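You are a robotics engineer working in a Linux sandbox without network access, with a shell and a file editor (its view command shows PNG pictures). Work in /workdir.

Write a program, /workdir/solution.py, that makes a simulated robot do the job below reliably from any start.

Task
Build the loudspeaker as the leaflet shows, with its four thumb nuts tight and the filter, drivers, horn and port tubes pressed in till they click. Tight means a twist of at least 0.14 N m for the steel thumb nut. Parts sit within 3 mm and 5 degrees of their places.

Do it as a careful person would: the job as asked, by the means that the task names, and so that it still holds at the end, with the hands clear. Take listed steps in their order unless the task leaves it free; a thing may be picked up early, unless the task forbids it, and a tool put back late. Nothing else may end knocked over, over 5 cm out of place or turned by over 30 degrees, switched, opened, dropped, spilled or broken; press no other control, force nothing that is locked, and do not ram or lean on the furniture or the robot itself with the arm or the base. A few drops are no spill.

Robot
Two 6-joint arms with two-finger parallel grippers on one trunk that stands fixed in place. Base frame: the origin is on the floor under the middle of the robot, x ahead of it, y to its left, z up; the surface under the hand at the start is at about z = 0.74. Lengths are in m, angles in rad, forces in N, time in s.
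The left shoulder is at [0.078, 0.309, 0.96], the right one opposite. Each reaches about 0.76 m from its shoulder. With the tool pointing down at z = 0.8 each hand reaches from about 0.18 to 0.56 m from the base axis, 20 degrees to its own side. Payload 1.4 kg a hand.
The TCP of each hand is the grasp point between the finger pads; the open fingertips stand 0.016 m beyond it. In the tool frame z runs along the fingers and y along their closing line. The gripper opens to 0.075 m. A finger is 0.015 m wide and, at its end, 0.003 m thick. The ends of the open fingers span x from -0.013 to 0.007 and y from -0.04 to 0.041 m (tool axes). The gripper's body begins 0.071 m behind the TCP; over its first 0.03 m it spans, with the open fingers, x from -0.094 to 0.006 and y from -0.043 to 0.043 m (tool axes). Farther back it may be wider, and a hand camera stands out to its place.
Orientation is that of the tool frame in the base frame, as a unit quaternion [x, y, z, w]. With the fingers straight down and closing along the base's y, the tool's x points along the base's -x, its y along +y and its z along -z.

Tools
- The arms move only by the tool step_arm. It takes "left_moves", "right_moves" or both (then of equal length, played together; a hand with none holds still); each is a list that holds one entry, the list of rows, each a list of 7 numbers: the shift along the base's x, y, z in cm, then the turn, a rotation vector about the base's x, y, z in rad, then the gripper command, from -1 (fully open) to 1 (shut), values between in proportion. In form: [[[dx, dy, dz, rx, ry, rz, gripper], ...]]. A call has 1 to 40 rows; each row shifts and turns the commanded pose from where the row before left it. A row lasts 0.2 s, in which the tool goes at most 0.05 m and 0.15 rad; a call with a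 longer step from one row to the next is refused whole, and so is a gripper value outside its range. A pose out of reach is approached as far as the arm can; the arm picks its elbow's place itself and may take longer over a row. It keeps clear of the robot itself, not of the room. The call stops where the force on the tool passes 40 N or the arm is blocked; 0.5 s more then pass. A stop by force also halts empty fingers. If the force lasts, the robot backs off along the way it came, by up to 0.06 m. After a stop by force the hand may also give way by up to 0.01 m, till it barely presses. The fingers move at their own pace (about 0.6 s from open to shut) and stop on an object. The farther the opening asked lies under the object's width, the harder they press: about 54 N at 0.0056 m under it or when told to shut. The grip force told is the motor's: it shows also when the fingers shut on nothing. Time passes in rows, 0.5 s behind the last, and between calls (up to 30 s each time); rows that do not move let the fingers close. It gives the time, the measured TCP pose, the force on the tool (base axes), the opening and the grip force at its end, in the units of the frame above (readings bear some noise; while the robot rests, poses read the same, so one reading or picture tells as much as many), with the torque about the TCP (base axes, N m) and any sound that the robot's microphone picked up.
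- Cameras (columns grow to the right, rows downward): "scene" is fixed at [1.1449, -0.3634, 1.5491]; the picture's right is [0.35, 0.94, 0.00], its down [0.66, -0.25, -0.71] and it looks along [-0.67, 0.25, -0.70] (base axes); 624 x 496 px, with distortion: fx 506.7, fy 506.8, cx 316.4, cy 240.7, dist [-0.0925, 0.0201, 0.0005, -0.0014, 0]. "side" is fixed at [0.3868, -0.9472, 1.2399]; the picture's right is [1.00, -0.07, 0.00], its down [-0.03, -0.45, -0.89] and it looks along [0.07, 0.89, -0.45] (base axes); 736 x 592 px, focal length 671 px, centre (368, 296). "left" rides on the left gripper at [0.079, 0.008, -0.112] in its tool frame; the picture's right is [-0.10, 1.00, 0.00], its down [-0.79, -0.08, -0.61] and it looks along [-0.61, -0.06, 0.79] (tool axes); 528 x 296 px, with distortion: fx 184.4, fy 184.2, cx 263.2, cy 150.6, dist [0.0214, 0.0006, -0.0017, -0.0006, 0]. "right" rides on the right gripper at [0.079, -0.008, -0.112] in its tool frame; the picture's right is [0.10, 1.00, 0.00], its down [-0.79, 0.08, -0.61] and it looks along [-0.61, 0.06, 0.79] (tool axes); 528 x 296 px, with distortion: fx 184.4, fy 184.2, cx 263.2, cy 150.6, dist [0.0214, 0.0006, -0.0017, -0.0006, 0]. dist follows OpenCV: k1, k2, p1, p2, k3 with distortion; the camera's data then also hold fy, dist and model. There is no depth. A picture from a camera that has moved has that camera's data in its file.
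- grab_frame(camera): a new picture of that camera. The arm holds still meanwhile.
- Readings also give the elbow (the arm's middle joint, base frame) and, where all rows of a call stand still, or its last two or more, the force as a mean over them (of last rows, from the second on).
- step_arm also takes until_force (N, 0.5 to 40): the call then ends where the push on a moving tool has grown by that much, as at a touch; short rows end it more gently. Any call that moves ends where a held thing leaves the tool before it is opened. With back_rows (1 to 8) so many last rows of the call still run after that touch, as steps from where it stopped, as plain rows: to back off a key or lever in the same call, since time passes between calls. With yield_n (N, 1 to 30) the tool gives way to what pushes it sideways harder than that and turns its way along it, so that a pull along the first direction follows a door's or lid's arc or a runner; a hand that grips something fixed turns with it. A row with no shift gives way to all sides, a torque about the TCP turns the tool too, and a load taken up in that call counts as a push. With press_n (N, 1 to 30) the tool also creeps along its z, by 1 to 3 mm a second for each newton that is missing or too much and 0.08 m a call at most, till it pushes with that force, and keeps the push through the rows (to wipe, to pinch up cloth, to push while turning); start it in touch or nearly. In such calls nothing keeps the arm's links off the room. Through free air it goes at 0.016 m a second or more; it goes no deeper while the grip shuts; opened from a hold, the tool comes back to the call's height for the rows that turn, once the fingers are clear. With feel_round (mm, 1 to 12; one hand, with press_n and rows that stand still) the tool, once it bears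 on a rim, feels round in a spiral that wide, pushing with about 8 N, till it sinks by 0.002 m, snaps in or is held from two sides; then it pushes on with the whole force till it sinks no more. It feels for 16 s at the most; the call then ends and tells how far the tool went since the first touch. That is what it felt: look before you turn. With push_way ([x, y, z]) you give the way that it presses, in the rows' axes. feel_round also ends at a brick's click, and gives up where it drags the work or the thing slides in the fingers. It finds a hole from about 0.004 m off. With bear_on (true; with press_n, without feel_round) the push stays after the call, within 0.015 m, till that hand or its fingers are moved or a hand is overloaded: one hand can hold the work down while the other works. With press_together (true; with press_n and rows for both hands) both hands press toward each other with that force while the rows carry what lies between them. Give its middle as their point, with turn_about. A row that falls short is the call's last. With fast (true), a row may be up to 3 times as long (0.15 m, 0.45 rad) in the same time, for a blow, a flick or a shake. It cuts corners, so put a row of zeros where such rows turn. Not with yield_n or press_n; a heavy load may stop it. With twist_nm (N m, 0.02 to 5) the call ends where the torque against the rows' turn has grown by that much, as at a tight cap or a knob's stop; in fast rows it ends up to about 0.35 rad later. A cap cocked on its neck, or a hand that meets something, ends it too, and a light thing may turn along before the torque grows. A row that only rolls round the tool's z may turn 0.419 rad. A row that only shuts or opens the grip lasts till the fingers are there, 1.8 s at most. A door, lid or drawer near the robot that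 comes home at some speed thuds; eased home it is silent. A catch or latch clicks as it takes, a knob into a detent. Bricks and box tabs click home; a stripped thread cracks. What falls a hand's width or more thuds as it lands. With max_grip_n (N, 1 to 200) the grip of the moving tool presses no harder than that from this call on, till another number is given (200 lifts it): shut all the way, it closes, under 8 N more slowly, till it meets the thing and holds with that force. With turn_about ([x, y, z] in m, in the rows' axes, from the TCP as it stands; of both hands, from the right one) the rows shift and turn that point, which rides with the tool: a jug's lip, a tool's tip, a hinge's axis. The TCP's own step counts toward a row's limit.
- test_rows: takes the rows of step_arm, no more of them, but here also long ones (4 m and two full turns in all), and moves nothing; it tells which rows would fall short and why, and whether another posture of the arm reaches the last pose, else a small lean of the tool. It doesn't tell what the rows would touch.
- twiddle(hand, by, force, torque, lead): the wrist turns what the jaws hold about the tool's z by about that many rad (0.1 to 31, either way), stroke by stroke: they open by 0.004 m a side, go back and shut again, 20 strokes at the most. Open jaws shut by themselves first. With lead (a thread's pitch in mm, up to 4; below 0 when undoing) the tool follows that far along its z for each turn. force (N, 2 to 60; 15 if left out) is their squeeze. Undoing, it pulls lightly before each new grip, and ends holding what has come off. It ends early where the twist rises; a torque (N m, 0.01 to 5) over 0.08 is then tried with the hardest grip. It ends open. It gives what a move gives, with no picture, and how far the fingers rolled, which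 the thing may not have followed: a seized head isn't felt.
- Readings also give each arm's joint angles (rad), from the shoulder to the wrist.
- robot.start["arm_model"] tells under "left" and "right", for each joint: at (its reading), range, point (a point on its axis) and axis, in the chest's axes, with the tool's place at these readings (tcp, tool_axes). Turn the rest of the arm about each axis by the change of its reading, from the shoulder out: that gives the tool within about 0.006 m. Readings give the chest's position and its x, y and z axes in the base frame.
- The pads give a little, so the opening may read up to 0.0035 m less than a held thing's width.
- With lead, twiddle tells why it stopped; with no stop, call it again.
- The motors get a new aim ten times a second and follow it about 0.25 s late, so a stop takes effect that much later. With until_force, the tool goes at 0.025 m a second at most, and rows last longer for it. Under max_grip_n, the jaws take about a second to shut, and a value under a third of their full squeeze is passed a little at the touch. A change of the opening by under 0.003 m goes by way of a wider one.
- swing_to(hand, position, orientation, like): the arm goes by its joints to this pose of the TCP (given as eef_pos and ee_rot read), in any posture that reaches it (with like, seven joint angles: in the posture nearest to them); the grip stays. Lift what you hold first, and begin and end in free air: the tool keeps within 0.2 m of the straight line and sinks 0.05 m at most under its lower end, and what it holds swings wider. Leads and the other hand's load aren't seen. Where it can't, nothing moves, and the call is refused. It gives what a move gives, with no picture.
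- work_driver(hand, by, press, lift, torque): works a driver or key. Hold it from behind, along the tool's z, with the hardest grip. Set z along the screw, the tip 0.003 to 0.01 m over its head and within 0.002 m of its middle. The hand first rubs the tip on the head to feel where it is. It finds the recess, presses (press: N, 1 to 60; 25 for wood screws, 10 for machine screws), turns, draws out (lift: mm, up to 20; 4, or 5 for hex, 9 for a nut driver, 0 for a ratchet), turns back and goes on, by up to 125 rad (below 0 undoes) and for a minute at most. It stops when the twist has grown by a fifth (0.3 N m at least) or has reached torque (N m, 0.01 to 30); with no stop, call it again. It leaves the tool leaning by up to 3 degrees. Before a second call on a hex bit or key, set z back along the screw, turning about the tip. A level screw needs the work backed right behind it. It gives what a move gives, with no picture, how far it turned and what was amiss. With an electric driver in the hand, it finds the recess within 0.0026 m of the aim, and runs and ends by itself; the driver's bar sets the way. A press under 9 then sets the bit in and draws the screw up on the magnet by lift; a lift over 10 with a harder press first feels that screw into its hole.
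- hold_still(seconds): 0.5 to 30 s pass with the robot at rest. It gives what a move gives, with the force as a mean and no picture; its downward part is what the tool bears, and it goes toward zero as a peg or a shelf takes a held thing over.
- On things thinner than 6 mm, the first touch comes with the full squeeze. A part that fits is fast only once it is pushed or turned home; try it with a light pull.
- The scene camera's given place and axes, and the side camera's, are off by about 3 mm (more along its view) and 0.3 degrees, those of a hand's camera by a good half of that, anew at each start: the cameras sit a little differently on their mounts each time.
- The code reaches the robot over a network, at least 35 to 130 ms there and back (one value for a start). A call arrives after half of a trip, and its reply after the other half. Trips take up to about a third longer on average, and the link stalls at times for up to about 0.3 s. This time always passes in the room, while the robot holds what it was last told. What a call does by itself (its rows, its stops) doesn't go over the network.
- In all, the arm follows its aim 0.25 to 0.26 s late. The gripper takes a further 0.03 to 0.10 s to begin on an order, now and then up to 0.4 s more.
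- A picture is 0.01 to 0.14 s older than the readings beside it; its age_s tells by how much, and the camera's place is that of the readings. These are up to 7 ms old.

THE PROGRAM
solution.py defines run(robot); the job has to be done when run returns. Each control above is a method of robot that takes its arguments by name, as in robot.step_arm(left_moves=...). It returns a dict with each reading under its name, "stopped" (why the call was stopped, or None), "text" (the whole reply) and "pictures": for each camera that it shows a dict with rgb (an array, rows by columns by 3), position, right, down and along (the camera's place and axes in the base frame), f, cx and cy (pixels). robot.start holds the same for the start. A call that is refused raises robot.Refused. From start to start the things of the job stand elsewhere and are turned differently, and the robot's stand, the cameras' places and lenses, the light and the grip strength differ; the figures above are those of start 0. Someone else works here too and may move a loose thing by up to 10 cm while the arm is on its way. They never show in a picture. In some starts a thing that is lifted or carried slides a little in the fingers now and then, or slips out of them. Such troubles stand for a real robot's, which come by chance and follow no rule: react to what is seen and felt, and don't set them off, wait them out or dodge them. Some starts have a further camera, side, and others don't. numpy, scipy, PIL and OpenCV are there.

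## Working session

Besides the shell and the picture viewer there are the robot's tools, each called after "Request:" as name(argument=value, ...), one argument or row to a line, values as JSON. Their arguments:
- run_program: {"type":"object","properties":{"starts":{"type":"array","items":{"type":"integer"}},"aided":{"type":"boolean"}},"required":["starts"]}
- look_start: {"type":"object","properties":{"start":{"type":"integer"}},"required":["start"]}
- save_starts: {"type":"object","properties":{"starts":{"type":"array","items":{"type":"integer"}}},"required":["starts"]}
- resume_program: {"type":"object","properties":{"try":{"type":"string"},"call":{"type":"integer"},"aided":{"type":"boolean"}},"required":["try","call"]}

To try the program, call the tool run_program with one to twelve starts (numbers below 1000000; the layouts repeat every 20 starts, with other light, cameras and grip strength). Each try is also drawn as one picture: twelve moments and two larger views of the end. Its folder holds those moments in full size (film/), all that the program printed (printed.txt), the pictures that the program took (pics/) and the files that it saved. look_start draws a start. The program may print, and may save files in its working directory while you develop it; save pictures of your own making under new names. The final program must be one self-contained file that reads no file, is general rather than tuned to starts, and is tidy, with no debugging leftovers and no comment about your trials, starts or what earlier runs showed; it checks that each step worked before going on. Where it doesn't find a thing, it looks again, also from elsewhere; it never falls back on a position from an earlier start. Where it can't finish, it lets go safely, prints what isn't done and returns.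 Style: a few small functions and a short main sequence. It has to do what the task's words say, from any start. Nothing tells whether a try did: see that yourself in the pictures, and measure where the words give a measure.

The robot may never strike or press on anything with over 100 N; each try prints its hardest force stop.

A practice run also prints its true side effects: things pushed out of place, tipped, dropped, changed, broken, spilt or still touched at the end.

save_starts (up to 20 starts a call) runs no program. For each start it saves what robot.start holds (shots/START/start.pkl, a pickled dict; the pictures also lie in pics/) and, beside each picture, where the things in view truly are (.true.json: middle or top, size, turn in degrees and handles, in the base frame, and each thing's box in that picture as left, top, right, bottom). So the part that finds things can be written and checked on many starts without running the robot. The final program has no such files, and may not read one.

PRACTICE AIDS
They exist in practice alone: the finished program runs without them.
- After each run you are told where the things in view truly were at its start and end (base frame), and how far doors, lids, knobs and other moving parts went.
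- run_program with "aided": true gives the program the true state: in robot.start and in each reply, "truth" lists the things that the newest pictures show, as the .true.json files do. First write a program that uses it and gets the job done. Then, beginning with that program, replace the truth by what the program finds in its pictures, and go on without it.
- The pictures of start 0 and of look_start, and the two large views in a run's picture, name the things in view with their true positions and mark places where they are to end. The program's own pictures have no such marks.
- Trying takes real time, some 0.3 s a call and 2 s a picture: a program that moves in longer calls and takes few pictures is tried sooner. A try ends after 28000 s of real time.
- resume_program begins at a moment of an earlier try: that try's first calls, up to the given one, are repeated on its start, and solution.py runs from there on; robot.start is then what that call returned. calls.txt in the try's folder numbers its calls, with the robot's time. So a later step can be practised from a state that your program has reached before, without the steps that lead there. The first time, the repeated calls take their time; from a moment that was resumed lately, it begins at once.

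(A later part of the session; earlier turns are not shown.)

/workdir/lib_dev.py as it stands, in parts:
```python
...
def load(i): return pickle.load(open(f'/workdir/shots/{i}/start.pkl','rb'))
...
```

Request:
run_program(
  starts=[118,119,120,121,122,123,124,125],
)

```text
start 118: the program ran to its end; ended at 1758 s after 914 calls; force stops 0; side effects: none; picture: runs/035_start118/film.png
truly, at the start (base frame, m): plywood speaker cabinet middle [0.559, -0.083, 0.787], turned -97.0 degrees; plywood brace middle [0.623, -0.405, 0.78], turned -90.0 degrees; felt pad middle [0.563, -0.368, 0.758], turned -90.0 degrees; plywood brace middle [0.67, -0.405, 0.78], turned -90.0 degrees; felt pad middle [0.487, -0.368, 0.758], turned -90.0 degrees; speaker baffle middle [0.383, -0.08, 0.768], turned -90.0 degrees; filter module middle [0.525, -0.469, 0.761], turned -90.0 degrees; steel thumb nut middle [0.419, -0.333, 0.754], turned -90.0 degrees; steel thumb nut middle [0.419, -0.381, 0.754], turned -90.0 degrees; steel thumb nut middle [0.419, -0.429, 0.754], turned -90.0 degrees; steel thumb nut middle [0.419, -0.477, 0.754], turned -90.0 degrees; cone driver middle [0.45, 0.205, 0.77], turned -90.0 degrees; cone driver middle [0.45, 0.295, 0.77], turned -90.0 degrees; cone driver middle [0.545, 0.205, 0.77], turned -90.0 degrees; cone driver middle [0.545, 0.295, 0.77], turned -90.0 degrees; treble horn middle [0.645, 0.25, 0.77], turned -90.0 degrees
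truly, at the end (base frame, m): plywood speaker cabinet middle [0.559, -0.084, 0.787], turned -96.0 degrees; plywood brace middle [0.563, -0.052, 0.784], turned -6.0 degrees; felt pad middle [0.549, -0.19, 0.762], turned 84.0 degrees; plywood brace middle [0.555, -0.116, 0.784], turned -6.0 degrees; felt pad middle [0.57, 0.023, 0.762], turned 85.0 degrees; speaker baffle middle [0.56, -0.084, 0.822], turned -96.0 degrees; filter module middle [0.559, -0.084, 0.765], turned -97.0 degrees; steel thumb nut middle [0.494, -0.259, 0.833], turned -17.0 degrees; steel thumb nut middle [0.624, 0.091, 0.833], turned -70.0 degrees; steel thumb nut middle [0.533, 0.101, 0.833], turned 28.0 degrees; steel thumb nut middle [0.585, -0.269, 0.833], turned -39.0 degrees; cone driver middle [0.562, -0.21, 0.814], turned -127.0 degrees; cone driver middle [0.582, -0.023, 0.814], turned -127.0 degrees; cone driver middle [0.569, -0.149, 0.814], turned -144.0 degrees; cone driver middle [0.589, 0.038, 0.814], turned -111.0 degrees; treble horn middle [0.576, -0.086, 0.814], turned -96.0 degrees
Trying again: the driver is not in the fingers.
The loudspeaker is built.

start 119: the program ran to its end; ended at 1621 s after 832 calls; force stops 0; side effects: none; picture: runs/035_start119/film.png
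truly, at the start (base frame, m): plywood speaker cabinet middle [0.563, -0.069, 0.787], turned -95.0 degrees; plywood brace middle [0.623, -0.405, 0.78], turned -90.0 degrees; felt pad middle [0.563, -0.368, 0.758], turned -90.0 degrees; plywood brace middle [0.67, -0.405, 0.78], turned -90.0 degrees; felt pad middle [0.487, -0.368, 0.758], turned -90.0 degrees; speaker baffle middle [0.383, -0.08, 0.768], turned -90.0 degrees; filter module middle [0.525, -0.469, 0.761], turned -90.0 degrees; steel thumb nut middle [0.419, -0.333, 0.754], turned -90.0 degrees; steel thumb nut middle [0.419, -0.381, 0.754], turned -90.0 degrees; steel thumb nut middle [0.419, -0.429, 0.754], turned -90.0 degrees; steel thumb nut middle [0.419, -0.477, 0.754], turned -90.0 degrees; cone driver middle [0.45, 0.205, 0.77], turned -90.0 degrees; cone driver middle [0.45, 0.295, 0.77], turned -90.0 degrees; cone driver middle [0.545, 0.205, 0.77], turned -90.0 degrees; cone driver middle [0.545, 0.295, 0.77], turned -90.0 degrees; treble horn middle [0.645, 0.25, 0.77], turned -90.0 degrees
truly, at the end (base frame, m): plywood speaker cabinet middle [0.561, -0.07, 0.787], turned -95.0 degrees; plywood brace middle [0.563, -0.038, 0.784], turned -5.0 degrees; felt pad middle [0.552, -0.177, 0.762], turned 85.0 degrees; plywood brace middle [0.558, -0.102, 0.784], turned -5.0 degrees; felt pad middle [0.57, 0.036, 0.762], turned 85.0 degrees; speaker baffle middle [0.561, -0.071, 0.822], turned -95.0 degrees; filter module middle [0.561, -0.07, 0.765], turned -95.0 degrees; steel thumb nut middle [0.5, -0.246, 0.833], turned -71.0 degrees; steel thumb nut middle [0.622, 0.107, 0.833], turned -3.0 degrees; steel thumb nut middle [0.53, 0.114, 0.833], turned 46.0 degrees; steel thumb nut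 middle [0.591, -0.254, 0.833], turned -48.0 degrees; cone driver middle [0.567, -0.196, 0.814], turned -125.0 degrees; cone driver middle [0.583, -0.009, 0.814], turned -136.0 degrees; cone driver middle [0.572, -0.135, 0.814], turned -141.0 degrees; cone driver middle [0.588, 0.053, 0.814], turned -110.0 degrees; treble horn middle [0.577, -0.072, 0.814], turned -95.0 degrees
The loudspeaker is built.

start 120: the program ran to its end; ended at 1769 s after 950 calls; force stops 0; side effects: none; picture: runs/035_start120/film.png
truly, at the start (base frame, m): plywood speaker cabinet middle [0.557, -0.08, 0.787], turned -94.0 degrees; plywood brace middle [0.623, -0.405, 0.78], turned -90.0 degrees; felt pad middle [0.563, -0.368, 0.758], turned -90.0 degrees; plywood brace middle [0.67, -0.405, 0.78], turned -90.0 degrees; felt pad middle [0.487, -0.368, 0.758], turned -90.0 degrees; speaker baffle middle [0.396, -0.081, 0.768], turned -91.0 degrees; filter module middle [0.525, -0.469, 0.761], turned -90.0 degrees; steel thumb nut middle [0.419, -0.333, 0.754], turned -90.0 degrees; steel thumb nut middle [0.419, -0.381, 0.754], turned -90.0 degrees; steel thumb nut middle [0.419, -0.429, 0.754], turned -90.0 degrees; steel thumb nut middle [0.419, -0.477, 0.754], turned -90.0 degrees; cone driver middle [0.45, 0.205, 0.77], turned -90.0 degrees; cone driver middle [0.45, 0.295, 0.77], turned -90.0 degrees; cone driver middle [0.545, 0.205, 0.77], turned -90.0 degrees; cone driver middle [0.545, 0.295, 0.77], turned -90.0 degrees; treble horn middle [0.645, 0.25, 0.77], turned -90.0 degrees
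truly, at the end (base frame, m): plywood speaker cabinet middle [0.557, -0.081, 0.787], turned -94.0 degrees; plywood brace middle [0.559, -0.048, 0.784], turned -4.0 degrees; felt pad middle [0.549, -0.186, 0.762], turned 85.0 degrees; plywood brace middle [0.554, -0.113, 0.784], turned -4.0 degrees; felt pad middle [0.565, 0.025, 0.762], turned 86.0 degrees; speaker baffle middle [0.557, -0.081, 0.822], turned -94.0 degrees; steel thumb nut middle [0.497, -0.258, 0.833], turned -19.0 degrees; steel thumb nut middle [0.616, 0.096, 0.833], turned -15.0 degrees; steel thumb nut middle [0.525, 0.103, 0.833], turned 25.0 degrees; steel thumb nut middle [0.589, -0.265, 0.833], turned -48.0 degrees; cone driver middle [0.563, -0.207, 0.814], turned -125.0 degrees; cone driver middle [0.578, -0.02, 0.814], turned -123.0 degrees; cone driver middle [0.568, -0.145, 0.814], turned -142.0 degrees; cone driver middle [0.582, 0.042, 0.814], turned -110.0 degrees; treble horn middle [0.573, -0.083, 0.814], turned -94.0 degrees; port tube middle [0.514, -0.172, 0.814], turned -160.0 degrees
Trying again: the driver is not in the fingers.
The loudspeaker is built.

start 121: the program ran to its end; ended at 1743 s after 860 calls; force stops 0; side effects: none; picture: runs/035_start121/film.png
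truly, at the start (base frame, m): plywood speaker cabinet middle [0.545, -0.083, 0.787], turned -90.0 degrees; plywood brace middle [0.623, -0.405, 0.78], turned -90.0 degrees; felt pad middle [0.563, -0.368, 0.758], turned -90.0 degrees; plywood brace middle [0.67, -0.405, 0.78], turned -90.0 degrees; felt pad middle [0.487, -0.368, 0.758], turned -90.0 degrees; speaker baffle middle [0.389, -0.074, 0.768], turned -91.0 degrees; filter module middle [0.525, -0.469, 0.761], turned -90.0 degrees; steel thumb nut middle [0.419, -0.333, 0.754], turned -90.0 degrees; steel thumb nut middle [0.419, -0.381, 0.754], turned -90.0 degrees; steel thumb nut middle [0.419, -0.429, 0.754], turned -90.0 degrees; steel thumb nut middle [0.419, -0.477, 0.754], turned -90.0 degrees; cone driver middle [0.472, 0.197, 0.77], turned -90.0 degrees; cone driver middle [0.472, 0.287, 0.77], turned -90.0 degrees; cone driver middle [0.567, 0.197, 0.77], turned -90.0 degrees; cone driver middle [0.567, 0.287, 0.77], turned -90.0 degrees; treble horn middle [0.667, 0.242, 0.77], turned -90.0 degrees
truly, at the end (base frame, m): plywood speaker cabinet middle [0.542, -0.085, 0.787], turned -90.0 degrees; plywood brace middle [0.543, -0.053, 0.784], turned 0.0 degrees; felt pad middle [0.542, -0.192, 0.762], turned 90.0 degrees; plywood brace middle [0.542, -0.117, 0.784], turned 0.0 degrees; felt pad middle [0.543, 0.02, 0.762], turned 90.0 degrees; speaker baffle middle [0.543, -0.085, 0.822], turned -90.0 degrees; filter module middle [0.542, -0.085, 0.765], turned -91.0 degrees; steel thumb nut middle [0.497, -0.266, 0.833], turned -159.0 degrees; steel thumb nut middle [0.588, 0.096, 0.833], turned -86.0 degrees; steel thumb nut middle [0.496, 0.096, 0.833], turned 44.0 degrees; steel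 thumb nut middle [0.589, -0.266, 0.833], turned -101.0 degrees; cone driver middle [0.559, -0.21, 0.814], turned -130.0 degrees; cone driver middle [0.559, -0.022, 0.814], turned -121.0 degrees; cone driver middle [0.559, -0.148, 0.814], turned -136.0 degrees; cone driver middle [0.559, 0.04, 0.814], turned -120.0 degrees; treble horn middle [0.559, -0.085, 0.814], turned -90.0 degrees
The loudspeaker is built.

start 122: the program ran to its end; ended at 1737 s after 873 calls; force stops 0; side effects: none; picture: runs/035_start122/film.png
truly, at the start (base frame, m): plywood speaker cabinet middle [0.543, -0.075, 0.787], turned -94.0 degrees; plywood brace middle [0.623, -0.405, 0.78], turned -90.0 degrees; felt pad middle [0.563, -0.368, 0.758], turned -90.0 degrees; plywood brace middle [0.67, -0.405, 0.78], turned -90.0 degrees; felt pad middle [0.487, -0.368, 0.758], turned -90.0 degrees; speaker baffle middle [0.383, -0.08, 0.768], turned -90.0 degrees; filter module middle [0.525, -0.469, 0.761], turned -90.0 degrees; steel thumb nut middle [0.419, -0.333, 0.754], turned -90.0 degrees; steel thumb nut middle [0.419, -0.381, 0.754], turned -90.0 degrees; steel thumb nut middle [0.419, -0.429, 0.754], turned -90.0 degrees; steel thumb nut middle [0.419, -0.477, 0.754], turned -90.0 degrees; cone driver middle [0.45, 0.205, 0.77], turned -90.0 degrees; cone driver middle [0.45, 0.295, 0.77], turned -90.0 degrees; cone driver middle [0.545, 0.205, 0.77], turned -90.0 degrees; cone driver middle [0.545, 0.295, 0.77], turned -90.0 degrees; treble horn middle [0.645, 0.25, 0.77], turned -90.0 degrees
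truly, at the end (base frame, m): plywood speaker cabinet middle [0.544, -0.076, 0.787], turned -95.0 degrees; plywood brace middle [0.547, -0.044, 0.784], turned -5.0 degrees; felt pad middle [0.535, -0.183, 0.762], turned 85.0 degrees; plywood brace middle [0.541, -0.108, 0.784], turned -5.0 degrees; felt pad middle [0.555, 0.029, 0.762], turned 84.0 degrees; speaker baffle middle [0.545, -0.077, 0.822], turned -95.0 degrees; filter module middle [0.544, -0.076, 0.765], turned -95.0 degrees; steel thumb nut middle [0.484, -0.253, 0.833], turned -17.0 degrees; steel thumb nut middle [0.604, 0.101, 0.833], turned -1.0 degrees; steel thumb nut middle [0.513, 0.108, 0.833], turned 42.0 degrees; steel thumb nut middle [0.575, -0.26, 0.833], turned -36.0 degrees; cone driver middle [0.551, -0.202, 0.814], turned -125.0 degrees; cone driver middle [0.566, -0.015, 0.814], turned -125.0 degrees; cone driver middle [0.556, -0.141, 0.814], turned -140.0 degrees; cone driver middle [0.571, 0.047, 0.814], turned -109.0 degrees; treble horn middle [0.561, -0.078, 0.814], turned -94.0 degrees
Trying again: the brace is not in the fingers.
Trying again: the nut is not where it was.
The loudspeaker is built.

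start 123: the program ran to its end; ended at 1660 s after 839 calls; force stops 0; side effects: none; picture: runs/035_start123/film.png
truly, at the start (base frame, m): plywood speaker cabinet middle [0.544, -0.078, 0.787], turned -93.0 degrees; plywood brace middle [0.623, -0.405, 0.78], turned -90.0 degrees; felt pad middle [0.563, -0.368, 0.758], turned -90.0 degrees; plywood brace middle [0.67, -0.405, 0.78], turned -90.0 degrees; felt pad middle [0.487, -0.368, 0.758], turned -90.0 degrees; speaker baffle middle [0.383, -0.08, 0.768], turned -90.0 degrees; filter module middle [0.525, -0.469, 0.761], turned -90.0 degrees; steel thumb nut middle [0.419, -0.333, 0.754], turned -90.0 degrees; steel thumb nut middle [0.419, -0.381, 0.754], turned -90.0 degrees; steel thumb nut middle [0.419, -0.429, 0.754], turned -90.0 degrees; steel thumb nut middle [0.419, -0.477, 0.754], turned -90.0 degrees; cone driver middle [0.447, 0.199, 0.77], turned -89.0 degrees; cone driver middle [0.446, 0.289, 0.77], turned -89.0 degrees; cone driver middle [0.542, 0.2, 0.77], turned -89.0 degrees; cone driver middle [0.541, 0.29, 0.77], turned -89.0 degrees; treble horn middle [0.642, 0.246, 0.77], turned -89.0 degrees
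truly, at the end (base frame, m): plywood speaker cabinet middle [0.544, -0.079, 0.787], turned -94.0 degrees; plywood brace middle [0.547, -0.047, 0.784], turned -3.0 degrees; felt pad middle [0.538, -0.187, 0.762], turned 86.0 degrees; plywood brace middle [0.542, -0.111, 0.784], turned -3.0 degrees; felt pad middle [0.553, 0.027, 0.762], turned 87.0 degrees; speaker baffle middle [0.545, -0.08, 0.822], turned -94.0 degrees; filter module middle [0.544, -0.079, 0.765], turned -94.0 degrees; steel thumb nut middle [0.487, -0.257, 0.833], turned -18.0 degrees; steel thumb nut middle [0.602, 0.099, 0.833], turned -6.0 degrees; steel thumb nut middle [0.51, 0.104, 0.833], turned 46.0 degrees; steel thumb nut middle [0.579, -0.263, 0.833], turned -34.0 degrees; cone driver middle [0.554, -0.206, 0.814], turned -125.0 degrees; cone driver middle [0.565, -0.018, 0.814], turned -124.0 degrees; cone driver middle [0.557, -0.144, 0.814], turned -139.0 degrees; cone driver middle [0.569, 0.044, 0.814], turned -123.0 degrees; treble horn middle [0.561, -0.081, 0.814], turned -94.0 degrees
Trying again: the pad is not where it was.
The loudspeaker is built.

start 124: the program ran to its end; ended at 1705 s after 843 calls; force stops 0; side effects: none; picture: runs/035_start124/film.png
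truly, at the start (base frame, m): plywood speaker cabinet middle [0.559, -0.07, 0.787], turned -85.0 degrees; plywood brace middle [0.623, -0.405, 0.78], turned -90.0 degrees; felt pad middle [0.563, -0.368, 0.758], turned -90.0 degrees; plywood brace middle [0.67, -0.405, 0.78], turned -90.0 degrees; felt pad middle [0.487, -0.368, 0.758], turned -90.0 degrees; speaker baffle middle [0.384, -0.089, 0.768], turned -89.0 degrees; filter module middle [0.525, -0.469, 0.761], turned -90.0 degrees; steel thumb nut middle [0.419, -0.333, 0.754], turned -90.0 degrees; steel thumb nut middle [0.419, -0.381, 0.754], turned -90.0 degrees; steel thumb nut middle [0.419, -0.429, 0.754], turned -90.0 degrees; steel thumb nut middle [0.419, -0.477, 0.754], turned -90.0 degrees; cone driver middle [0.45, 0.205, 0.77], turned -90.0 degrees; cone driver middle [0.45, 0.295, 0.77], turned -90.0 degrees; cone driver middle [0.545, 0.205, 0.77], turned -90.0 degrees; cone driver middle [0.545, 0.295, 0.77], turned -90.0 degrees; treble horn middle [0.645, 0.25, 0.77], turned -90.0 degrees
truly, at the end (base frame, m): plywood speaker cabinet middle [0.558, -0.071, 0.787], turned -85.0 degrees; plywood brace middle [0.556, -0.039, 0.784], turned 5.0 degrees; felt pad middle [0.569, -0.176, 0.762], turned 94.0 degrees; plywood brace middle [0.561, -0.103, 0.784], turned 5.0 degrees; felt pad middle [0.552, 0.035, 0.762], turned 94.0 degrees; speaker baffle middle [0.559, -0.07, 0.822], turned -86.0 degrees; steel thumb nut middle [0.527, -0.255, 0.833], turned 164.0 degrees; steel thumb nut middle [0.59, 0.113, 0.833], turned 14.0 degrees; steel thumb nut middle [0.498, 0.106, 0.833], turned 45.0 degrees; steel thumb nut middle [0.619, -0.247, 0.833], turned -56.0 degrees; cone driver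 middle [0.584, -0.194, 0.814], turned -139.0 degrees; cone driver middle [0.57, -0.006, 0.814], turned -116.0 degrees; cone driver middle [0.58, -0.132, 0.814], turned -163.0 degrees; cone driver middle [0.565, 0.056, 0.814], turned -115.0 degrees; treble horn middle [0.575, -0.069, 0.814], turned -176.0 degrees; port tube middle [0.53, -0.167, 0.814], turned -138.0 degrees
Trying again: the horn is not in the fingers.
The loudspeaker is built.

start 125: the program ran to its end; ended at 1626 s after 822 calls; force stops 0; side effects: none; picture: runs/035_start125/film.png
truly, at the start (base frame, m): plywood speaker cabinet middle [0.543, -0.07, 0.787], turned -93.0 degrees; plywood brace middle [0.623, -0.405, 0.78], turned -90.0 degrees; felt pad middle [0.563, -0.368, 0.758], turned -90.0 degrees; plywood brace middle [0.67, -0.405, 0.78], turned -90.0 degrees; felt pad middle [0.487, -0.368, 0.758], turned -90.0 degrees; speaker baffle middle [0.379, -0.093, 0.768], turned -90.0 degrees; filter module middle [0.525, -0.469, 0.761], turned -90.0 degrees; steel thumb nut middle [0.419, -0.333, 0.754], turned -90.0 degrees; steel thumb nut middle [0.419, -0.381, 0.754], turned -90.0 degrees; steel thumb nut middle [0.419, -0.429, 0.754], turned -90.0 degrees; steel thumb nut middle [0.419, -0.477, 0.754], turned -90.0 degrees; cone driver middle [0.439, 0.2, 0.77], turned -90.0 degrees; cone driver middle [0.439, 0.29, 0.77], turned -90.0 degrees; cone driver middle [0.534, 0.2, 0.77], turned -90.0 degrees; cone driver middle [0.534, 0.29, 0.77], turned -90.0 degrees; treble horn middle [0.634, 0.246, 0.77], turned -90.0 degrees
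truly, at the end (base frame, m): plywood speaker cabinet middle [0.544, -0.071, 0.787], turned -94.0 degrees; plywood brace middle [0.546, -0.039, 0.784], turned -4.0 degrees; felt pad middle [0.538, -0.178, 0.762], turned 87.0 degrees; plywood brace middle [0.542, -0.103, 0.784], turned -4.0 degrees; felt pad middle [0.553, 0.037, 0.762], turned 85.0 degrees; speaker baffle middle [0.545, -0.072, 0.822], turned -94.0 degrees; filter module middle [0.544, -0.071, 0.765], turned -94.0 degrees; steel thumb nut middle [0.486, -0.248, 0.833], turned -18.0 degrees; steel thumb nut middle [0.602, 0.107, 0.833], turned -5.0 degrees; steel thumb nut middle [0.51, 0.113, 0.833], turned 46.0 degrees; steel thumb nut middle [0.578, -0.254, 0.833], turned -34.0 degrees; cone driver middle [0.552, -0.197, 0.814], turned -123.0 degrees; cone driver middle [0.565, -0.01, 0.814], turned -125.0 degrees; cone driver middle [0.556, -0.135, 0.814], turned -158.0 degrees; cone driver middle [0.569, 0.052, 0.814], turned -109.0 degrees; treble horn middle [0.561, -0.073, 0.814], turned -94.0 degrees
Trying again: the horn is not where it was.
The loudspeaker is built.
```

```bash
cd /workdir && cat > end035.txt <<'E'
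118; cab 559 -84 787 -96; brace 563 -52 784 -6; pad 549 -190 762 84; brace 555 -116 784 -6; pad 570 23 762 85; baffle 560 -84 822 -96; filter 559 -84 765 -97; nut 494 -259 833 0; nut 624 91 833 0; nut 533 101 833 0; nut 585 -269 833 0; driver 562 -210 814 0; driver 582 -23 814 0; driver 569 -149 814 0; driver 589 38 814 0; horn 576 -86 814 -96
119; cab 561 -70 787 -95; brace 563 -38 784 -5; pad 552 -177 762 85; brace 558 -102 784 -5; pad 570 36 762 85; baffle 561 -71 822 -95; filter 561 -70 765 -95; nut 500 -246 833 0; nut 622 107 833 0; nut 530 114 833 0; nut 591 -254 833 0; driver 567 -196 814 0; driver 583 -9 814 0; driver 572 -135 814 0; driver 588 53 814 0; horn 577 -72 814 -95
120; cab 557 -81 787 -94; brace 559 -48 784 -4; pad 549 -186 762 85; brace 554 -113 784 -4; pad 565 25 762 86; baffle 557 -81 822 -94; nut 497 -258 833 0; nut 616 96 833 0; nut 525 103 833 0; nut 589 -265 833 0; driver 563 -207 814 0; driver 578 -20 814 0; driver 568 -145 814 0; driver 582 42 814 0; horn 573 -83 814 -94; port 514 -172 814 0
121; cab 542 -85 787 -90; brace 543 -53 784 0; pad 542 -192 762 90; brace 542 -117 784 0; pad 543 20 762 90; baffle 543 -85 822 -90; filter 542 -85 765 -91; nut 497 -266 833 0; nut 588 96 833 0; nut 496 96 833 0; nut 589 -266 833 0; driver 559 -210 814 0; driver 559 -22 814 0; driver 559 -148 814 0; driver 559 40 814 0; horn 559 -85 814 -90
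122; cab 544 -76 787 -95; brace 547 -44 784 -5; pad 535 -183 762 85; brace 541 -108 784 -5; pad 555 29 762 84; baffle 545 -77 822 -95; filter 544 -76 765 -95; nut 484 -253 833 0; nut 604 101 833 0; nut 513 108 833 0; nut 575 -260 833 0; driver 551 -202 814 0; driver 566 -15 814 0; driver 556 -141 814 0; driver 571 47 814 0; horn 561 -78 814 -94
123; cab 544 -79 787 -94; brace 547 -47 784 -3; pad 538 -187 762 86; brace 542 -111 784 -3; pad 553 27 762 87; baffle 545 -80 822 -94; filter 544 -79 765 -94; nut 487 -257 833 0; nut 602 99 833 0; nut 510 104 833 0; nut 579 -263 833 0; driver 554 -206 814 0; driver 565 -18 814 0; driver 557 -144 814 0; driver 569 44 814 0; horn 561 -81 814 -94
124; cab 558 -71 787 -85; brace 556 -39 784 5; pad 569 -176 762 94; brace 561 -103 784 5; pad 552 35 762 94; baffle 559 -70 822 -86; nut 527 -255 833 0; nut 590 113 833 0; nut 498 106 833 0; nut 619 -247 833 0; driver 584 -194 814 0; driver 570 -6 814 0; driver 580 -132 814 0; driver 565 56 814 0; horn 575 -69 814 -176; port 530 -167 814 0
125; cab 544 -71 787 -94; brace 546 -39 784 -4; pad 538 -178 762 87; brace 542 -103 784 -4; pad 553 37 762 85; baffle 545 -72 822 -94; filter 544 -71 765 -94; nut 486 -248 833 0; nut 602 107 833 0; nut 510 113 833 0; nut 578 -254 833 0; driver 552 -197 814 0; driver 565 -10 814 0; driver 556 -135 814 0; driver 569 52 814 0; horn 561 -73 814 -94
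E
python3 score.py end035.txt; ls runs/035_start118 runs/035_start118/film; head -30 runs/035_start118/calls.txt; cat runs/035_start118/printed.txt
```

```text
118 brace x2 0.6/0 pad x2 1.7/1 baffle x1 1.0/0 filter x1 0.0/1 nut x4 0.2/0 driver x4 1.1/0 horn x1 1.1/0 | pads [(1.5, -0.5), (-0.6, 1.6)]
119 brace x2 0.5/0 pad x2 1.5/0 baffle x1 1.2/0 filter x1 0.2/0 nut x4 0.5/0 driver x4 1.2/0 horn x1 0.9/0 | pads [(0.2, -1.5), (0.2, 0.2)]
120 brace x2 1.1/0 pad x2 0.7/1 baffle x1 0.2/0 nut x4 0.4/0 driver x4 0.8/0 horn x1 0.8/0 port x1 0.2/0 | pads [(0.2, 0.7), (0.1, 0.3)]
121 brace x2 0.7/0 pad x2 1.4/0 baffle x1 0.7/0 filter x1 0.3/1 nut x4 0.2/0 driver x4 1.0/0 horn x1 0.7/0 | pads [(-0.6, -1.0), (0.9, -1.0)]
122 brace x2 0.5/0 pad x2 2.6/1 baffle x1 1.4/0 filter x1 0.0/0 nut x4 0.4/0 driver x4 1.4/0 horn x1 1.3/1 | pads [(-0.4, -1.4), (2.6, -0.5)]
123 brace x2 0.7/1 pad x2 2.1/1 baffle x1 1.1/0 filter x1 0.4/0 nut x4 0.5/0 driver x4 1.9/0 horn x1 1.1/0 | pads [(0.5, -2.0), (1.9, 0.5)]
124 brace x2 0.3/0 pad x2 2.1/1 baffle x1 1.0/1 nut x4 0.6/0 driver x4 1.1/0 horn x1 0.8/1 port x1 0.4/0 | pads [(2.1, 0.3), (2.1, -0.0)]
125 brace x2 0.4/0 pad x2 2.7/1 baffle x1 1.7/0 filter x1 0.3/0 nut x4 0.3/0 driver x4 1.4/0 horn x1 1.6/0 | pads [(1.1, -1.5), (1.8, 2.0)]
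runs/035_start118:
calls.txt
film
film.png
pics
printed.txt
solution.py

runs/035_start118/film:
00_0s.png
01_57s.png
02_104s.png
03_150s.png
04_242s.png
05_386s.png
06_608s.png
07_792s.png
08_984s.png
09_1158s.png
10_1430s.png
11_1758s.png
1 0.1 s grab_frame
2 3.8 s step_arm
3 8.0 s step_arm
4 8.1 s grab_frame
5 10.8 s step_arm
6 10.8 s grab_frame
7 12.5 s step_arm
8 12.5 s grab_frame
9 15.0 s step_arm
10 15.1 s grab_frame
11 17.0 s step_arm
12 17.1 s grab_frame
13 18.9 s step_arm
14 19.0 s grab_frame
15 21.7 s step_arm
16 24.5 s step_arm
17 24.6 s grab_frame
18 27.6 s step_arm
19 27.6 s grab_frame
20 29.6 s step_arm
21 29.6 s grab_frame
22 31.5 s step_arm
23 31.6 s grab_frame
24 33.9 s step_arm
25 33.9 s grab_frame
26 35.8 s step_arm
27 35.9 s grab_frame
28 51.7 s step_arm
29 51.8 s grab_frame
30 53.6 s step_arm
Trying again: the driver is not in the fingers.
The loudspeaker is built.
```

View /workdir/runs/035_start124/film.png

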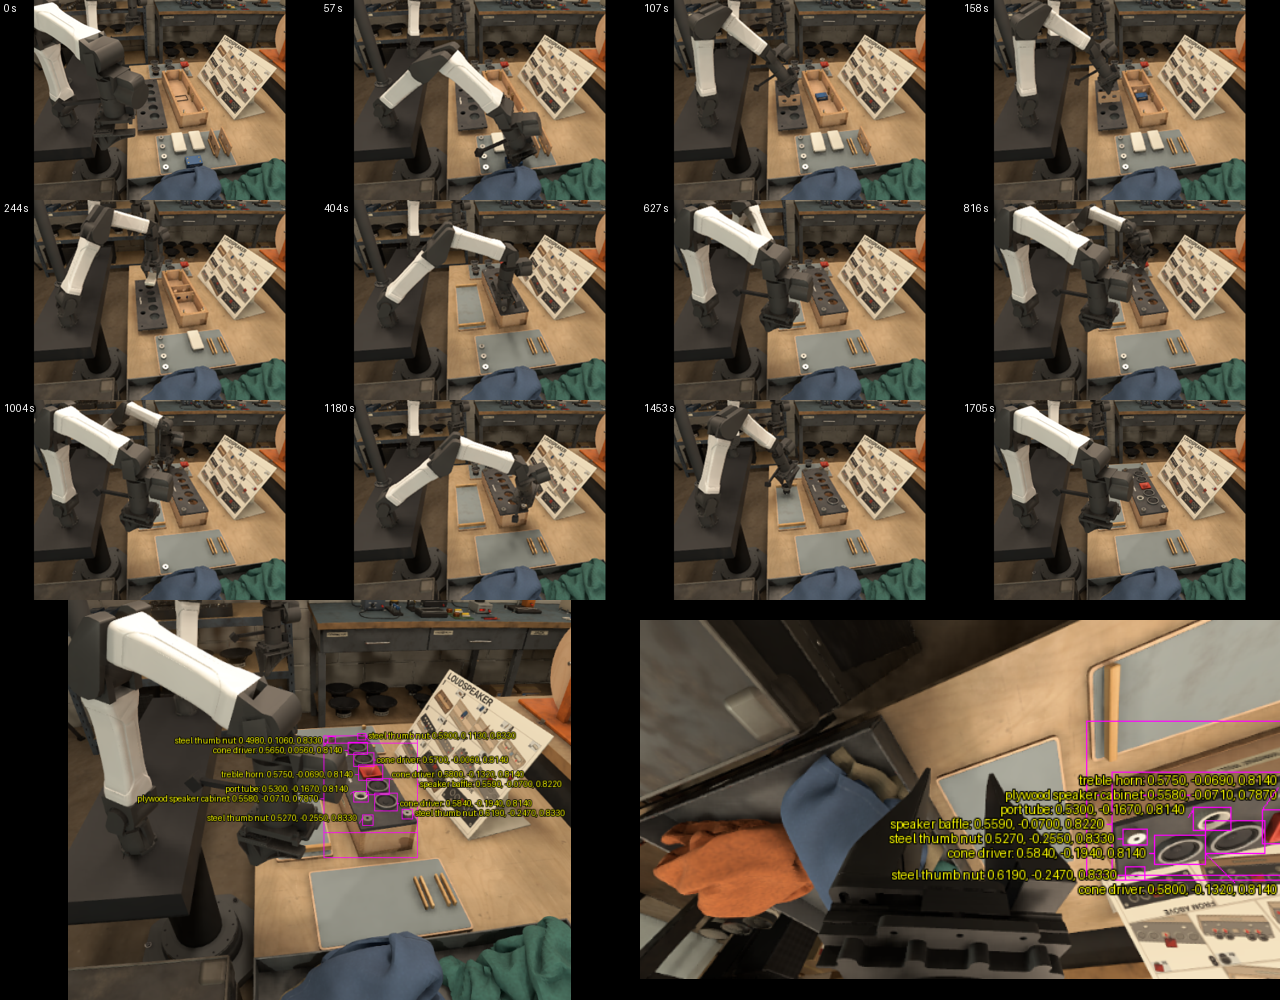

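```bash
cd /workdir && ls shots | head -30; ls shots/0 shots/0/pics; python3 - <<'E'
import json
d=json.load(open('shots/0/pics/000_scene.true.json'))
print(type(d))
for t in (d if isinstance(d,list) else d.get('things',d)):
    if 'horn' in str(t) or 'pad' in str(t) or 'cabinet' in str(t): print(t)
E
ls runs/035_start124/pics | tail -30; ls runs/035_start124/pics | wc -l; cat start0/pics/000_scene.json | head -50
```

```text
0
1
10
11
12
13
14
15
16
17
18
19
2
3
4
5
6
7
8
9
shots/0:
pics
start.pkl

shots/0/pics:
000_left.json
000_left.png
000_left.true.json
000_right.json
000_right.png
000_right.true.json
000_scene.json
000_scene.png
000_scene.true.json
000_side.json
000_side.png
000_side.true.json
<class 'dict'>
{'name': 'plywood speaker cabinet', 'centre': [0.557, -0.08, 0.787], 'size': [0.4, 0.13, 0.095], 'yaw': -94.0, 'tilt': 0, 'foot_top_z': [0.74, 0.835], 'box': [235, 229, 452, 346]}
{'name': 'felt pad', 'centre': [0.563, -0.368, 0.758], 'size': [0.1, 0.05, 0.02], 'yaw': -90.0, 'tilt': 0, 'foot_top_z': [0.748, 0.768], 'box': [174, 317, 231, 352]}
{'name': 'felt pad', 'centre': [0.487, -0.368, 0.758], 'size': [0.1, 0.05, 0.02], 'yaw': -90.0, 'tilt': 0, 'foot_top_z': [0.748, 0.768], 'box': [167, 288, 222, 324]}
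{'name': 'treble horn', 'centre': [0.645, 0.25, 0.77], 'size': [0.05, 0.05, 0.045], 'yaw': -90.0, 'tilt': 0, 'foot_top_z': [0.748, 0.793], 'box': [491, 256, 525, 287]}
837_right.json
837_right.png
840_left.json
840_left.png
842_left.json
842_left.png
849_left.json
849_left.png
854_left.json
854_left.png
857_right.json
857_right.png
859_right.json
859_right.png
864_right.json
864_right.png
866_right.json
866_right.png
876_right.json
876_right.png
879_left.json
879_left.png
881_left.json
881_left.png
886_left.json
886_left.png
888_left.json
888_left.png
906_left.json
906_left.png
268
{"position": [1.1449, -0.3634, 1.5491], "right": [0.3488, 0.9372, 0.0], "down": [0.6597, -0.2455, -0.7103], "along": [-0.6657, 0.2477, -0.7039], "f": 506.7, "cx": 316.4, "cy": 240.7, "fy": 506.8, "dist": [-0.0925, 0.0201, 0.0005, -0.0014, 0], "model": "radial", "age_s": 0.12}
```

```bash
cd /workdir && cat tracing.py && cat dev.py | head -80 && grep -n "pad" runs/033_start35/log.txt | head -40
```

```text
"""wraps the program's functions so that they log against the truth (if there is one)"""
import dev
from dev import *
import functools
B=[None]
def f1(v): return '['+' '.join('%.1f'%x for x in v)+']'
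def true_of(part,pose=None):
    """nearest true thing of that kind: pose, tilt"""
    spy=B[0].robot; pose=part.pose if pose is None else pose
    c=[(flat(*t['centre'][:2],t['foot_top_z'][0],(t['yaw']+90)*DEG),t['tilt']) for t in spy.truth or [] if KIND.get(t['name'])==part.name]
    return min(c,key=lambda p:size(p[0][:3,3]-pose[:3,3])) if c else (None,0)
def vs(part,seat,pose=None):
    """true offset of the part from its seat, in the cabinet"""
    p,tilt=true_of(part,pose); c=true_of(B[0].cabinet)[0]
    if p is None or c is None: return 'T?'
    e=inverse(seat)@inverse(c)@p; per=360/KINDS[part.name].folds
    return 'T'+f1([*e[:3,3]*1e3,(yaw_of(e)/DEG+per/2)%per-per/2,tilt])
def wrap(owner,name,after,before=None):
    fn=getattr(owner,name)
    @functools.wraps(fn)
    def w(*a,**k):
        s=None
        try: s=before(*a,**k) if before else None
        except Exception: log('TRACE',traceback.format_exc())
        r=fn(*a,**k)
        try:
            if after: after(r,s,*a,**k)
        except Exception: log('TRACE',traceback.format_exc())
        return r
    setattr(owner,name,w)
SEAT=[np.eye(4)]
def st(a): return 'w%.1f F%s Mz%.2f'%(a.width*1e3,f1(a.force),a.moment[2])
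def n(): return '#%d'%B[0].robot.n
def clock(): return 't=%d'%B[0].robot.last['clock']
def here(a): return f1((inverse(SEAT[0])@inverse(B[0].cabinet.pose)@a.pose@a.hold)[:3,3]*1e3)
def a_look(v,s,b,a,view=None,focus=None):
    pickle.dump(dict(n=b.robot.n,side=a.side,cam=v.pose,tool=a.pose,mount=a.camera,width=a.width,held=a.held and a.held.name,hold=a.hold,things=[(t.name,t.pose) for t in b.things],seat=SEAT[0]),open('looks.pkl','ab'))
    if v.match:
        log(' ',n(),'look',a.side[0],'%.2f/%d'%v.marks.match(),'' if v.good else 'BAD(u%.2f)'%a.usual_match,f1(mm(v.marks.moved[:6])),' '.join('%s %.2f/%d'%(t.name[:3],*m) for t,m in v.match.items() if m[1]>15 and m[0]<.45 or t is focus))
    show(b.robot,v)
wrap(Bench,'look',a_look)
wrap(Bench,'follow_stray',lambda r,s,b,a,v,t:r and log('  STRAY',t.name,f1(mm(twist_to(s,t.pose))[[0,1,5]])),lambda b,a,v,t:t.pose)
def a_held(m,s,b,a,v): log(' ',n(),'held %.2f/%d'%v.held_marks.match(),f1(mm(twist_to(s,a.hold))),'vs grasp',f1(mm(twist_to(a.grasped,a.hold))[[0,2,4]])); show(b.robot,v)
wrap(Bench,'look_at_held',a_held,lambda b,a,v:a.hold)
def b_take(b,p,plan): b.focus=p; log(n(),clock(),'TAKE',p.name,plan.arm.side,'worth %.2f lean %d drop %d'%(plan.worth,round(np.degrees(np.arccos(min(1,-plan.grip[2,2])))),round(plan.spin[2,3]*1e3)),f1(p.pose[:3,3]*1e3))
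def a_take(r,s,b,p,plan): log(' ',n(),'taken',f1(mm(twist_to(inverse(plan.grip),plan.arm.hold))[[0,2,4]]),st(plan.arm),'tilt',true_of(p,plan.arm.pose@plan.arm.hold)[1])
wrap(dev,'grasp',a_take,b_take)
def a_line(r,s,b,a,seat,h,l=None): log(' ',n(),'lined',f1(offset(a,seat())*1e3),'cab',here(a),vs(a.held,SEAT[0],a.pose@a.hold))
wrap(dev,'line_up',a_line)
def a_circle(r,s,a,seat,rad,h,f,c=8): log('   ',n(),'r%.1f f%.1f'%(rad*1e3,f[1]),here(a),vs(a.held,SEAT[0],a.pose@a.hold),st(a))
wrap(dev,'circle',a_circle)
def a_sq(r,s,b,a): log(' ',n(),'squared',f1(mm(twist_to(s,a.hold))),'level %.1f'%(apply(inverse(a.hold),TIP)[2]*1e3),st(a),true_of(a.held,a.pose@a.hold)[1])
wrap(dev,'square_up',a_sq,lambda b,a:a.hold)
wrap(dev,'let_go',None,lambda b,a:log(' ',n(),'let go at',here(a),vs(a.held,SEAT[0],a.pose@a.hold),st(a)))
def a_in(r,p,b,plan,seat):
    e=inverse(seat)@inverse(b.cabinet.pose)@p.pose
    log(n(),clock(),'SET',p.name,'seen',f1([*e[:3,3]*1e3,(yaw_of(e)/DEG+45)%90-45]),vs(p,seat),'fast' if p.fast else '')
wrap(dev,'set_in',a_in,lambda b,plan,seat:plan.arm.held)
def a_push(r,s,a,poses,f,point,**k):
    if point is TIP:
        p=true_of(a.held,a.pose@a.hold)[0]; log('   ',n(),'stroke %.1f'%a.held.turns,f1(mm(twist_to(poses[-1],a.pose))),st(a),'true z %.0f yaw %.0f'%(p[2,3]*1e3,yaw_of(p)/DEG) if p is not None else '')
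    elif a.held.name=='nut' and len(poses)>4: log('   ',n(),'rub',here(a),vs(a.held,SEAT[0],a.pose@a.hold),st(a))
wrap(Arm,'push',a_push)
wrap(dev,'grip_anew',lambda r,s,a,seat:log('   ',n(),'anew',here(a),vs(a.held,SEAT[0],a.pose@a.hold),st(a),'tip %.1f'%(1e3*(apply(a.pose,TIP)[2]-seat[2,3]))))
def b_free(b,seat): log(n(),clock(),'TROUBLE',traceback.format_exc().strip().split('\n')[-1],'<',' < '.join(f.name for f in traceback.extract_tb(sys.exc_info()[2])[::-1] if f.name!='w'))
wrap(dev,'free_hands',None,b_free)
wrap(dev,'find_again',lambda r,s,b,t,seat:log(n(),clock(),'FOUND',t.name,f1(t.pose[:3,3]*1e3),'was',f1(s[:3,3]*1e3),'true',true_of(t)[0] is not None and f1([*true_of(t)[0][:3,3]*1e3,true_of(t)[1]])),lambda b,t,seat:t.pose)
wrap(dev,'best_guess',lambda r,s,*a:r and log('  guess %.2f'%r.likeness,f1(r.pose[:3,3]*1e3)))
def a_survey(r,s,b):
    log(n(),clock(),'SURVEY')
    for t in b.things:
        p=true_of(t)[0]; log('   ',t.name,'%.2f'%t.likeness,f1([*t.pose[:3,3]*1e3,yaw_of(t.pose)/DEG]),f1(mm(twist_to(p,t.pose))[:3]) if p is not None else '')
wrap(dev,'survey',a_survey)
def b_fit(b,name,seat):
    SEAT[0]=seat; checkpoint(b.robot,b,[s is seat for _,s in LEAFLET].index(True))
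wrap(dev,'fit_part',None,b_fit)
_init=Bench.__init__
def init(b,robot): _init(b,robot); B[0]=b
Bench.__init__=init
dev.print=lambda *a:(log('PRINT',*a),print(*a))
def traced(robot):
    try: dev.run(Spy(robot))
    except Exception: log('CRASH',traceback.format_exc()); print('CRASH',traceback.format_exc()[-300:])
def resume(robot,run,first,last=None):
    spy,b=restore(robot,f'/workdir/runs/{run}/ck_{first}.pkl'); b.robot=spy; B[0]=b
    b.cabinet.shape.fitted=[(SHAPES[name],p) for (name,_),(_,p) in zip(LEAFLET,b.cabinet.shape.fitted)]
    for t in b.things:
        if t is not b.cabinet: t.shape=SHAPES[t.name]
    try:
        for step in LEAFLET[first:last]: dev.fit_part(b,*step)
        dev.withdraw(b)
    except Exception: log('CRASH',traceback.format_exc()); print('CRASH',traceback.format_exc()[-300:])
wrap(dev,'draw_out',lambda r,s,a:log(' ',n(),'drawn',st(a),true_of(a.held,a.pose@a.hold)[1]))
wrap(dev,'opening_at',lambda r,s,b,p,part,l:part.name=='pad' and log('  opening',part.name,'%.1f'%((r*1e3-KINDS[part.name].width)/2)))
def five(robot,last=5):
    try:
        b=Bench(Spy(robot)); dev.survey(b)
        for step in LEAFLET[:last]: dev.fit_part(b,*step)
        dev.withdraw(b)
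    except Exception: log('CRASH',traceback.format_exc()); print('CRASH',traceback.format_exc()[-300:])
def a_shove(r,s,b,p,seat,way):
    e=inverse(seat)@inverse(b.cabinet.pose)@p.pose
    log(n(),clock(),'SHOVED seen',f1([*e[:3,3]*1e3,(yaw_of(e)/DEG+45)%90-45]),vs(p,seat))
wrap(dev,'shove',a_shove,lambda b,p,seat,way:log(n(),clock(),'SHOVE from',f1((inverse(seat)@inverse(b.cabinet.pose)@p.pose)[:3,3]*1e3),vs(p,seat)))
wrap(dev,'plan_shove',lambda r,s,*a:log('  way',r))
def resume_lost(robot,run,first,last=None):
    """from a later call than the checkpoint's, with that step's part unknown"""
    spy,b=restore(robot,f'/workdir/runs/{run}/ck_{first}.pkl'); b.robot=spy; B[0]=b
    b.cabinet.shape.fitted=[(SHAPES[name],p) for (name,_),(_,p) in zip(LEAFLET,b.cabinet.shape.fitted)]
    for t in b.things:
        if t is not b.cabinet: t.shape=SHAPES[t.name]
    for a in b.arms: a.slack=np.zeros(6); a.read(robot.start); a.aim=a.joints; a.strain=np.zeros(6); a.opening=a.width
    keep=[t for t in b.named(LEAFLET[first][0])][1:] if False else []
    goal=b.cabinet.pose@LEAFLET[first][1]; name=LEAFLET[first][0]
    part=min(b.named(name),key=lambda t:size(t.pose[:2,3]-(0.3,goal[1,3]))); part.pose=goal if name=="pad" else part.pose
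    try:
        SEAT[0]=LEAFLET[first][1]; dev.find_again(b,part,SEAT[0])
        for step in LEAFLET[first:last]: dev.fit_part(b,*step)
        dev.withdraw(b)
    except Exception: log('CRASH',traceback.format_exc()); print('CRASH',traceback.format_exc()[-300:])
def a_ease(r,s,a,h,step):
    c=B[0].cabinet.pose@SEAT[0]; p=[t for t in B[0].named('pad')]
    log('  ',n(),'eased',f1(apply(inverse(c)@a.pose,TIP)*1e3),'lean %.1f elbow %.2f'%(np.degrees(np.arccos(-a.pose[2,2])),(a.joints+a.bend(a.joints))[2]),vs(Thing('pad',c),SEAT[0]),st(a))
wrap(dev,'ease_up',a_ease)
"""development harness: loads src/*.py into one namespace, logs calls, checkpoints"""
import glob,os,pickle,sys,time,json,traceback
os.environ.setdefault('OMP_NUM_THREADS','1'); os.environ.setdefault('OPENBLAS_NUM_THREADS','1')
for _f in sorted(glob.glob('/workdir/src/*.py')): exec(compile(open(_f).read(),_f,'exec'))
cv2.setNumThreads(1)
np.set_printoptions(precision=1,suppress=True,linewidth=200)
from PIL import Image
SHAPES['cabinet']=cabinet_shape()
KIND={'plywood speaker cabinet':'cabinet','plywood brace':'brace','felt pad':'pad','speaker baffle':'baffle','filter module':'filter','steel thumb nut':'nut','cone driver':'driver','treble horn':'horn'}
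LOG=[None]
def log(*a):
    if LOG[0] is None: LOG[0]=open('log.txt','a')
    LOG[0].write(' '.join(map(str,a))+'\n'); LOG[0].flush()
def packed(r):
    r=dict(r); r['pictures']={c:dict(p,rgb=cv2.imencode('.jpg',p['rgb'],[cv2.IMWRITE_JPEG_QUALITY,98,cv2.IMWRITE_JPEG_SAMPLING_FACTOR,cv2.IMWRITE_JPEG_SAMPLING_FACTOR_444])[1]) for c,p in (r.get('pictures') or {}).items()}; return r
def unpacked(c):
    for p in (c[2].get('pictures') or {}).values():
        if p['rgb'].ndim<3: p['rgb']=cv2.imdecode(p['rgb'],1)
    return c
class Spy:
    def __init__(s,robot,n=0):
        s.r=robot; s.start=robot.start; s.Refused=robot.Refused; s.n=n; s.truth=robot.start.get('truth'); s.f=open('calls.pkl','wb'); s.last=robot.start
        pickle.dump(('start',{},robot.start),s.f)
    def __getstate__(s): return {}
    def __getattr__(s,name):
        if name.startswith('_'): raise AttributeError(name)
        def call(**k):
            try: r=getattr(s.r,name)(**k)
            except s.Refused as e: log('REFUSED',name,e); raise
            s.n+=1; pickle.dump((name,k,packed(r)),s.f); s.f.flush()
            if r.get('truth'): s.truth=r['truth']
            if 'clock' in r:
                s.last=r
                extra=[l for l in r['text'].split('\n') if l.split(':')[0] not in r or not any(l.startswith(p) for p in ('left','right','clock','chest'))]
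                extra=[l for l in extra if l.strip() and not l.startswith('truth')]
                opt={a:b for a,b in k.items() if 'moves' not in a}
                if extra or r['stopped'] or 'out of reach' in r['text']: log(f'  #{s.n} t={r["clock"]} {name} {opt} stopped={r["stopped"]} |',' | '.join(extra)[:600])
            return r
        return call
def truth_things(T):
    out=[Thing(KIND[t['name']],flat(*t['centre'][:2],t['foot_top_z'][0],(t['yaw']+90)*DEG)) for t in T if t['name'] in KIND]
    g=lambda n:[t for t in out if t.name==n]
    h=g('horn')[0].pose; f=g('filter')[0].pose
    out+=[Thing('left tray',h@flat(-.1,0,-.008)),Thing('right tray',f@flat(.02,.059,-.008))]+[Thing('port',h@flat(0,y,0)) for y in (.07,-.07)]
    return out
def from_truth(b,T):
    for t in truth_things(T): b.put(t,spread(2 if 'tray' in t.name else .6,.2,.05,.5))
def overlay(view,k=3):
    im=cv2.resize(view.image.clip(0,255).astype(np.uint8),None,fx=k,fy=k,interpolation=cv2.INTER_CUBIC)
    for name,good in (('marks',(0,255,0)),('held_marks',(0,255,255))):
        m=getattr(view,name,None)
        if m is None: continue
        for p,t in zip(m.pixels,m.trust): cv2.circle(im,tuple(int(v) for v in ((p+.5)*k-.5)*16),14,good if t>.5 else (255,0,0),-1,cv2.LINE_AA,4)
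    return im[::-1,::-1]
def show(spy,view,name=''):
    os.makedirs('ov',exist_ok=True); Image.fromarray(overlay(view,2)).save(f'ov/{spy.n:04d}{name}.jpg',quality=90)
def checkpoint(spy,state,name):
    pickle.dump((spy.n,state),open(f'ck_{name}.pkl','wb')); log(f'== checkpoint {name} at call {spy.n} t={spy.last.get("clock")}')
def restore(robot,path):
    n,b=pickle.load(open(path,'rb')); spy=Spy(robot,n); b.left.robot=b.right.robot=spy; return spy,b
def mm(t): t=np.asarray(t); return np.r_[t[:3]*1000,t[3:]/DEG]
def calls(run):
    f=open(f'/workdir/runs/{run}/calls.pkl','rb'); out=[]
    while True:
        try: out.append(unpacked(pickle.load(f)))
        except EOFError: return out
4:#165 t=311 FOUND pad [579.0 -178.4 752.2] was [571.6 -179.4 752.1] true [576.0 -181.0 752.0 0.0]
11:  #181 look r 0.83/1343  [0.3 -0.0 0.2 -0.1 -0.1 0.1] pad 0.88/150
18:  #197 look r 0.82/1328  [0.2 0.0 0.4 -0.0 -0.1 0.0] pad 0.85/139
27:  #209 look r 0.82/1328  [0.3 0.0 0.4 0.0 -0.1 0.1] pad 0.86/140
34:  #223 look r 0.82/1326  [0.1 -0.2 0.3 0.0 -0.1 0.0] pad 0.86/140
43:  #239 look r 0.81/1323  [0.3 -0.1 0.4 -0.0 -0.1 -0.0] pad 0.86/141
50:  #254 look r 0.82/1340  [-0.0 0.1 0.3 -0.0 -0.0 0.1] pad 0.86/154
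59:  #269 look r 0.82/1295  [0.1 0.1 -0.2 -0.0 -0.0 0.1] pad 0.88/108
68:  #285 look r 0.82/1323  [0.2 -0.2 0.3 -0.0 -0.1 -0.0] pad 0.86/135
75:  #299 look r 0.82/1315  [0.1 0.1 0.1 0.0 -0.1 0.0] pad 0.86/128
82:  #313 look r 0.82/1321  [0.1 0.1 0.3 -0.0 -0.1 0.0] pad 0.86/132
91:  #328 look r 0.82/1338  [-0.2 -0.1 0.1 -0.0 -0.0 0.0] pad 0.87/145
98:  #345 look r 0.82/1319  [0.0 0.4 0.3 0.0 -0.1 -0.0] pad 0.85/140
```

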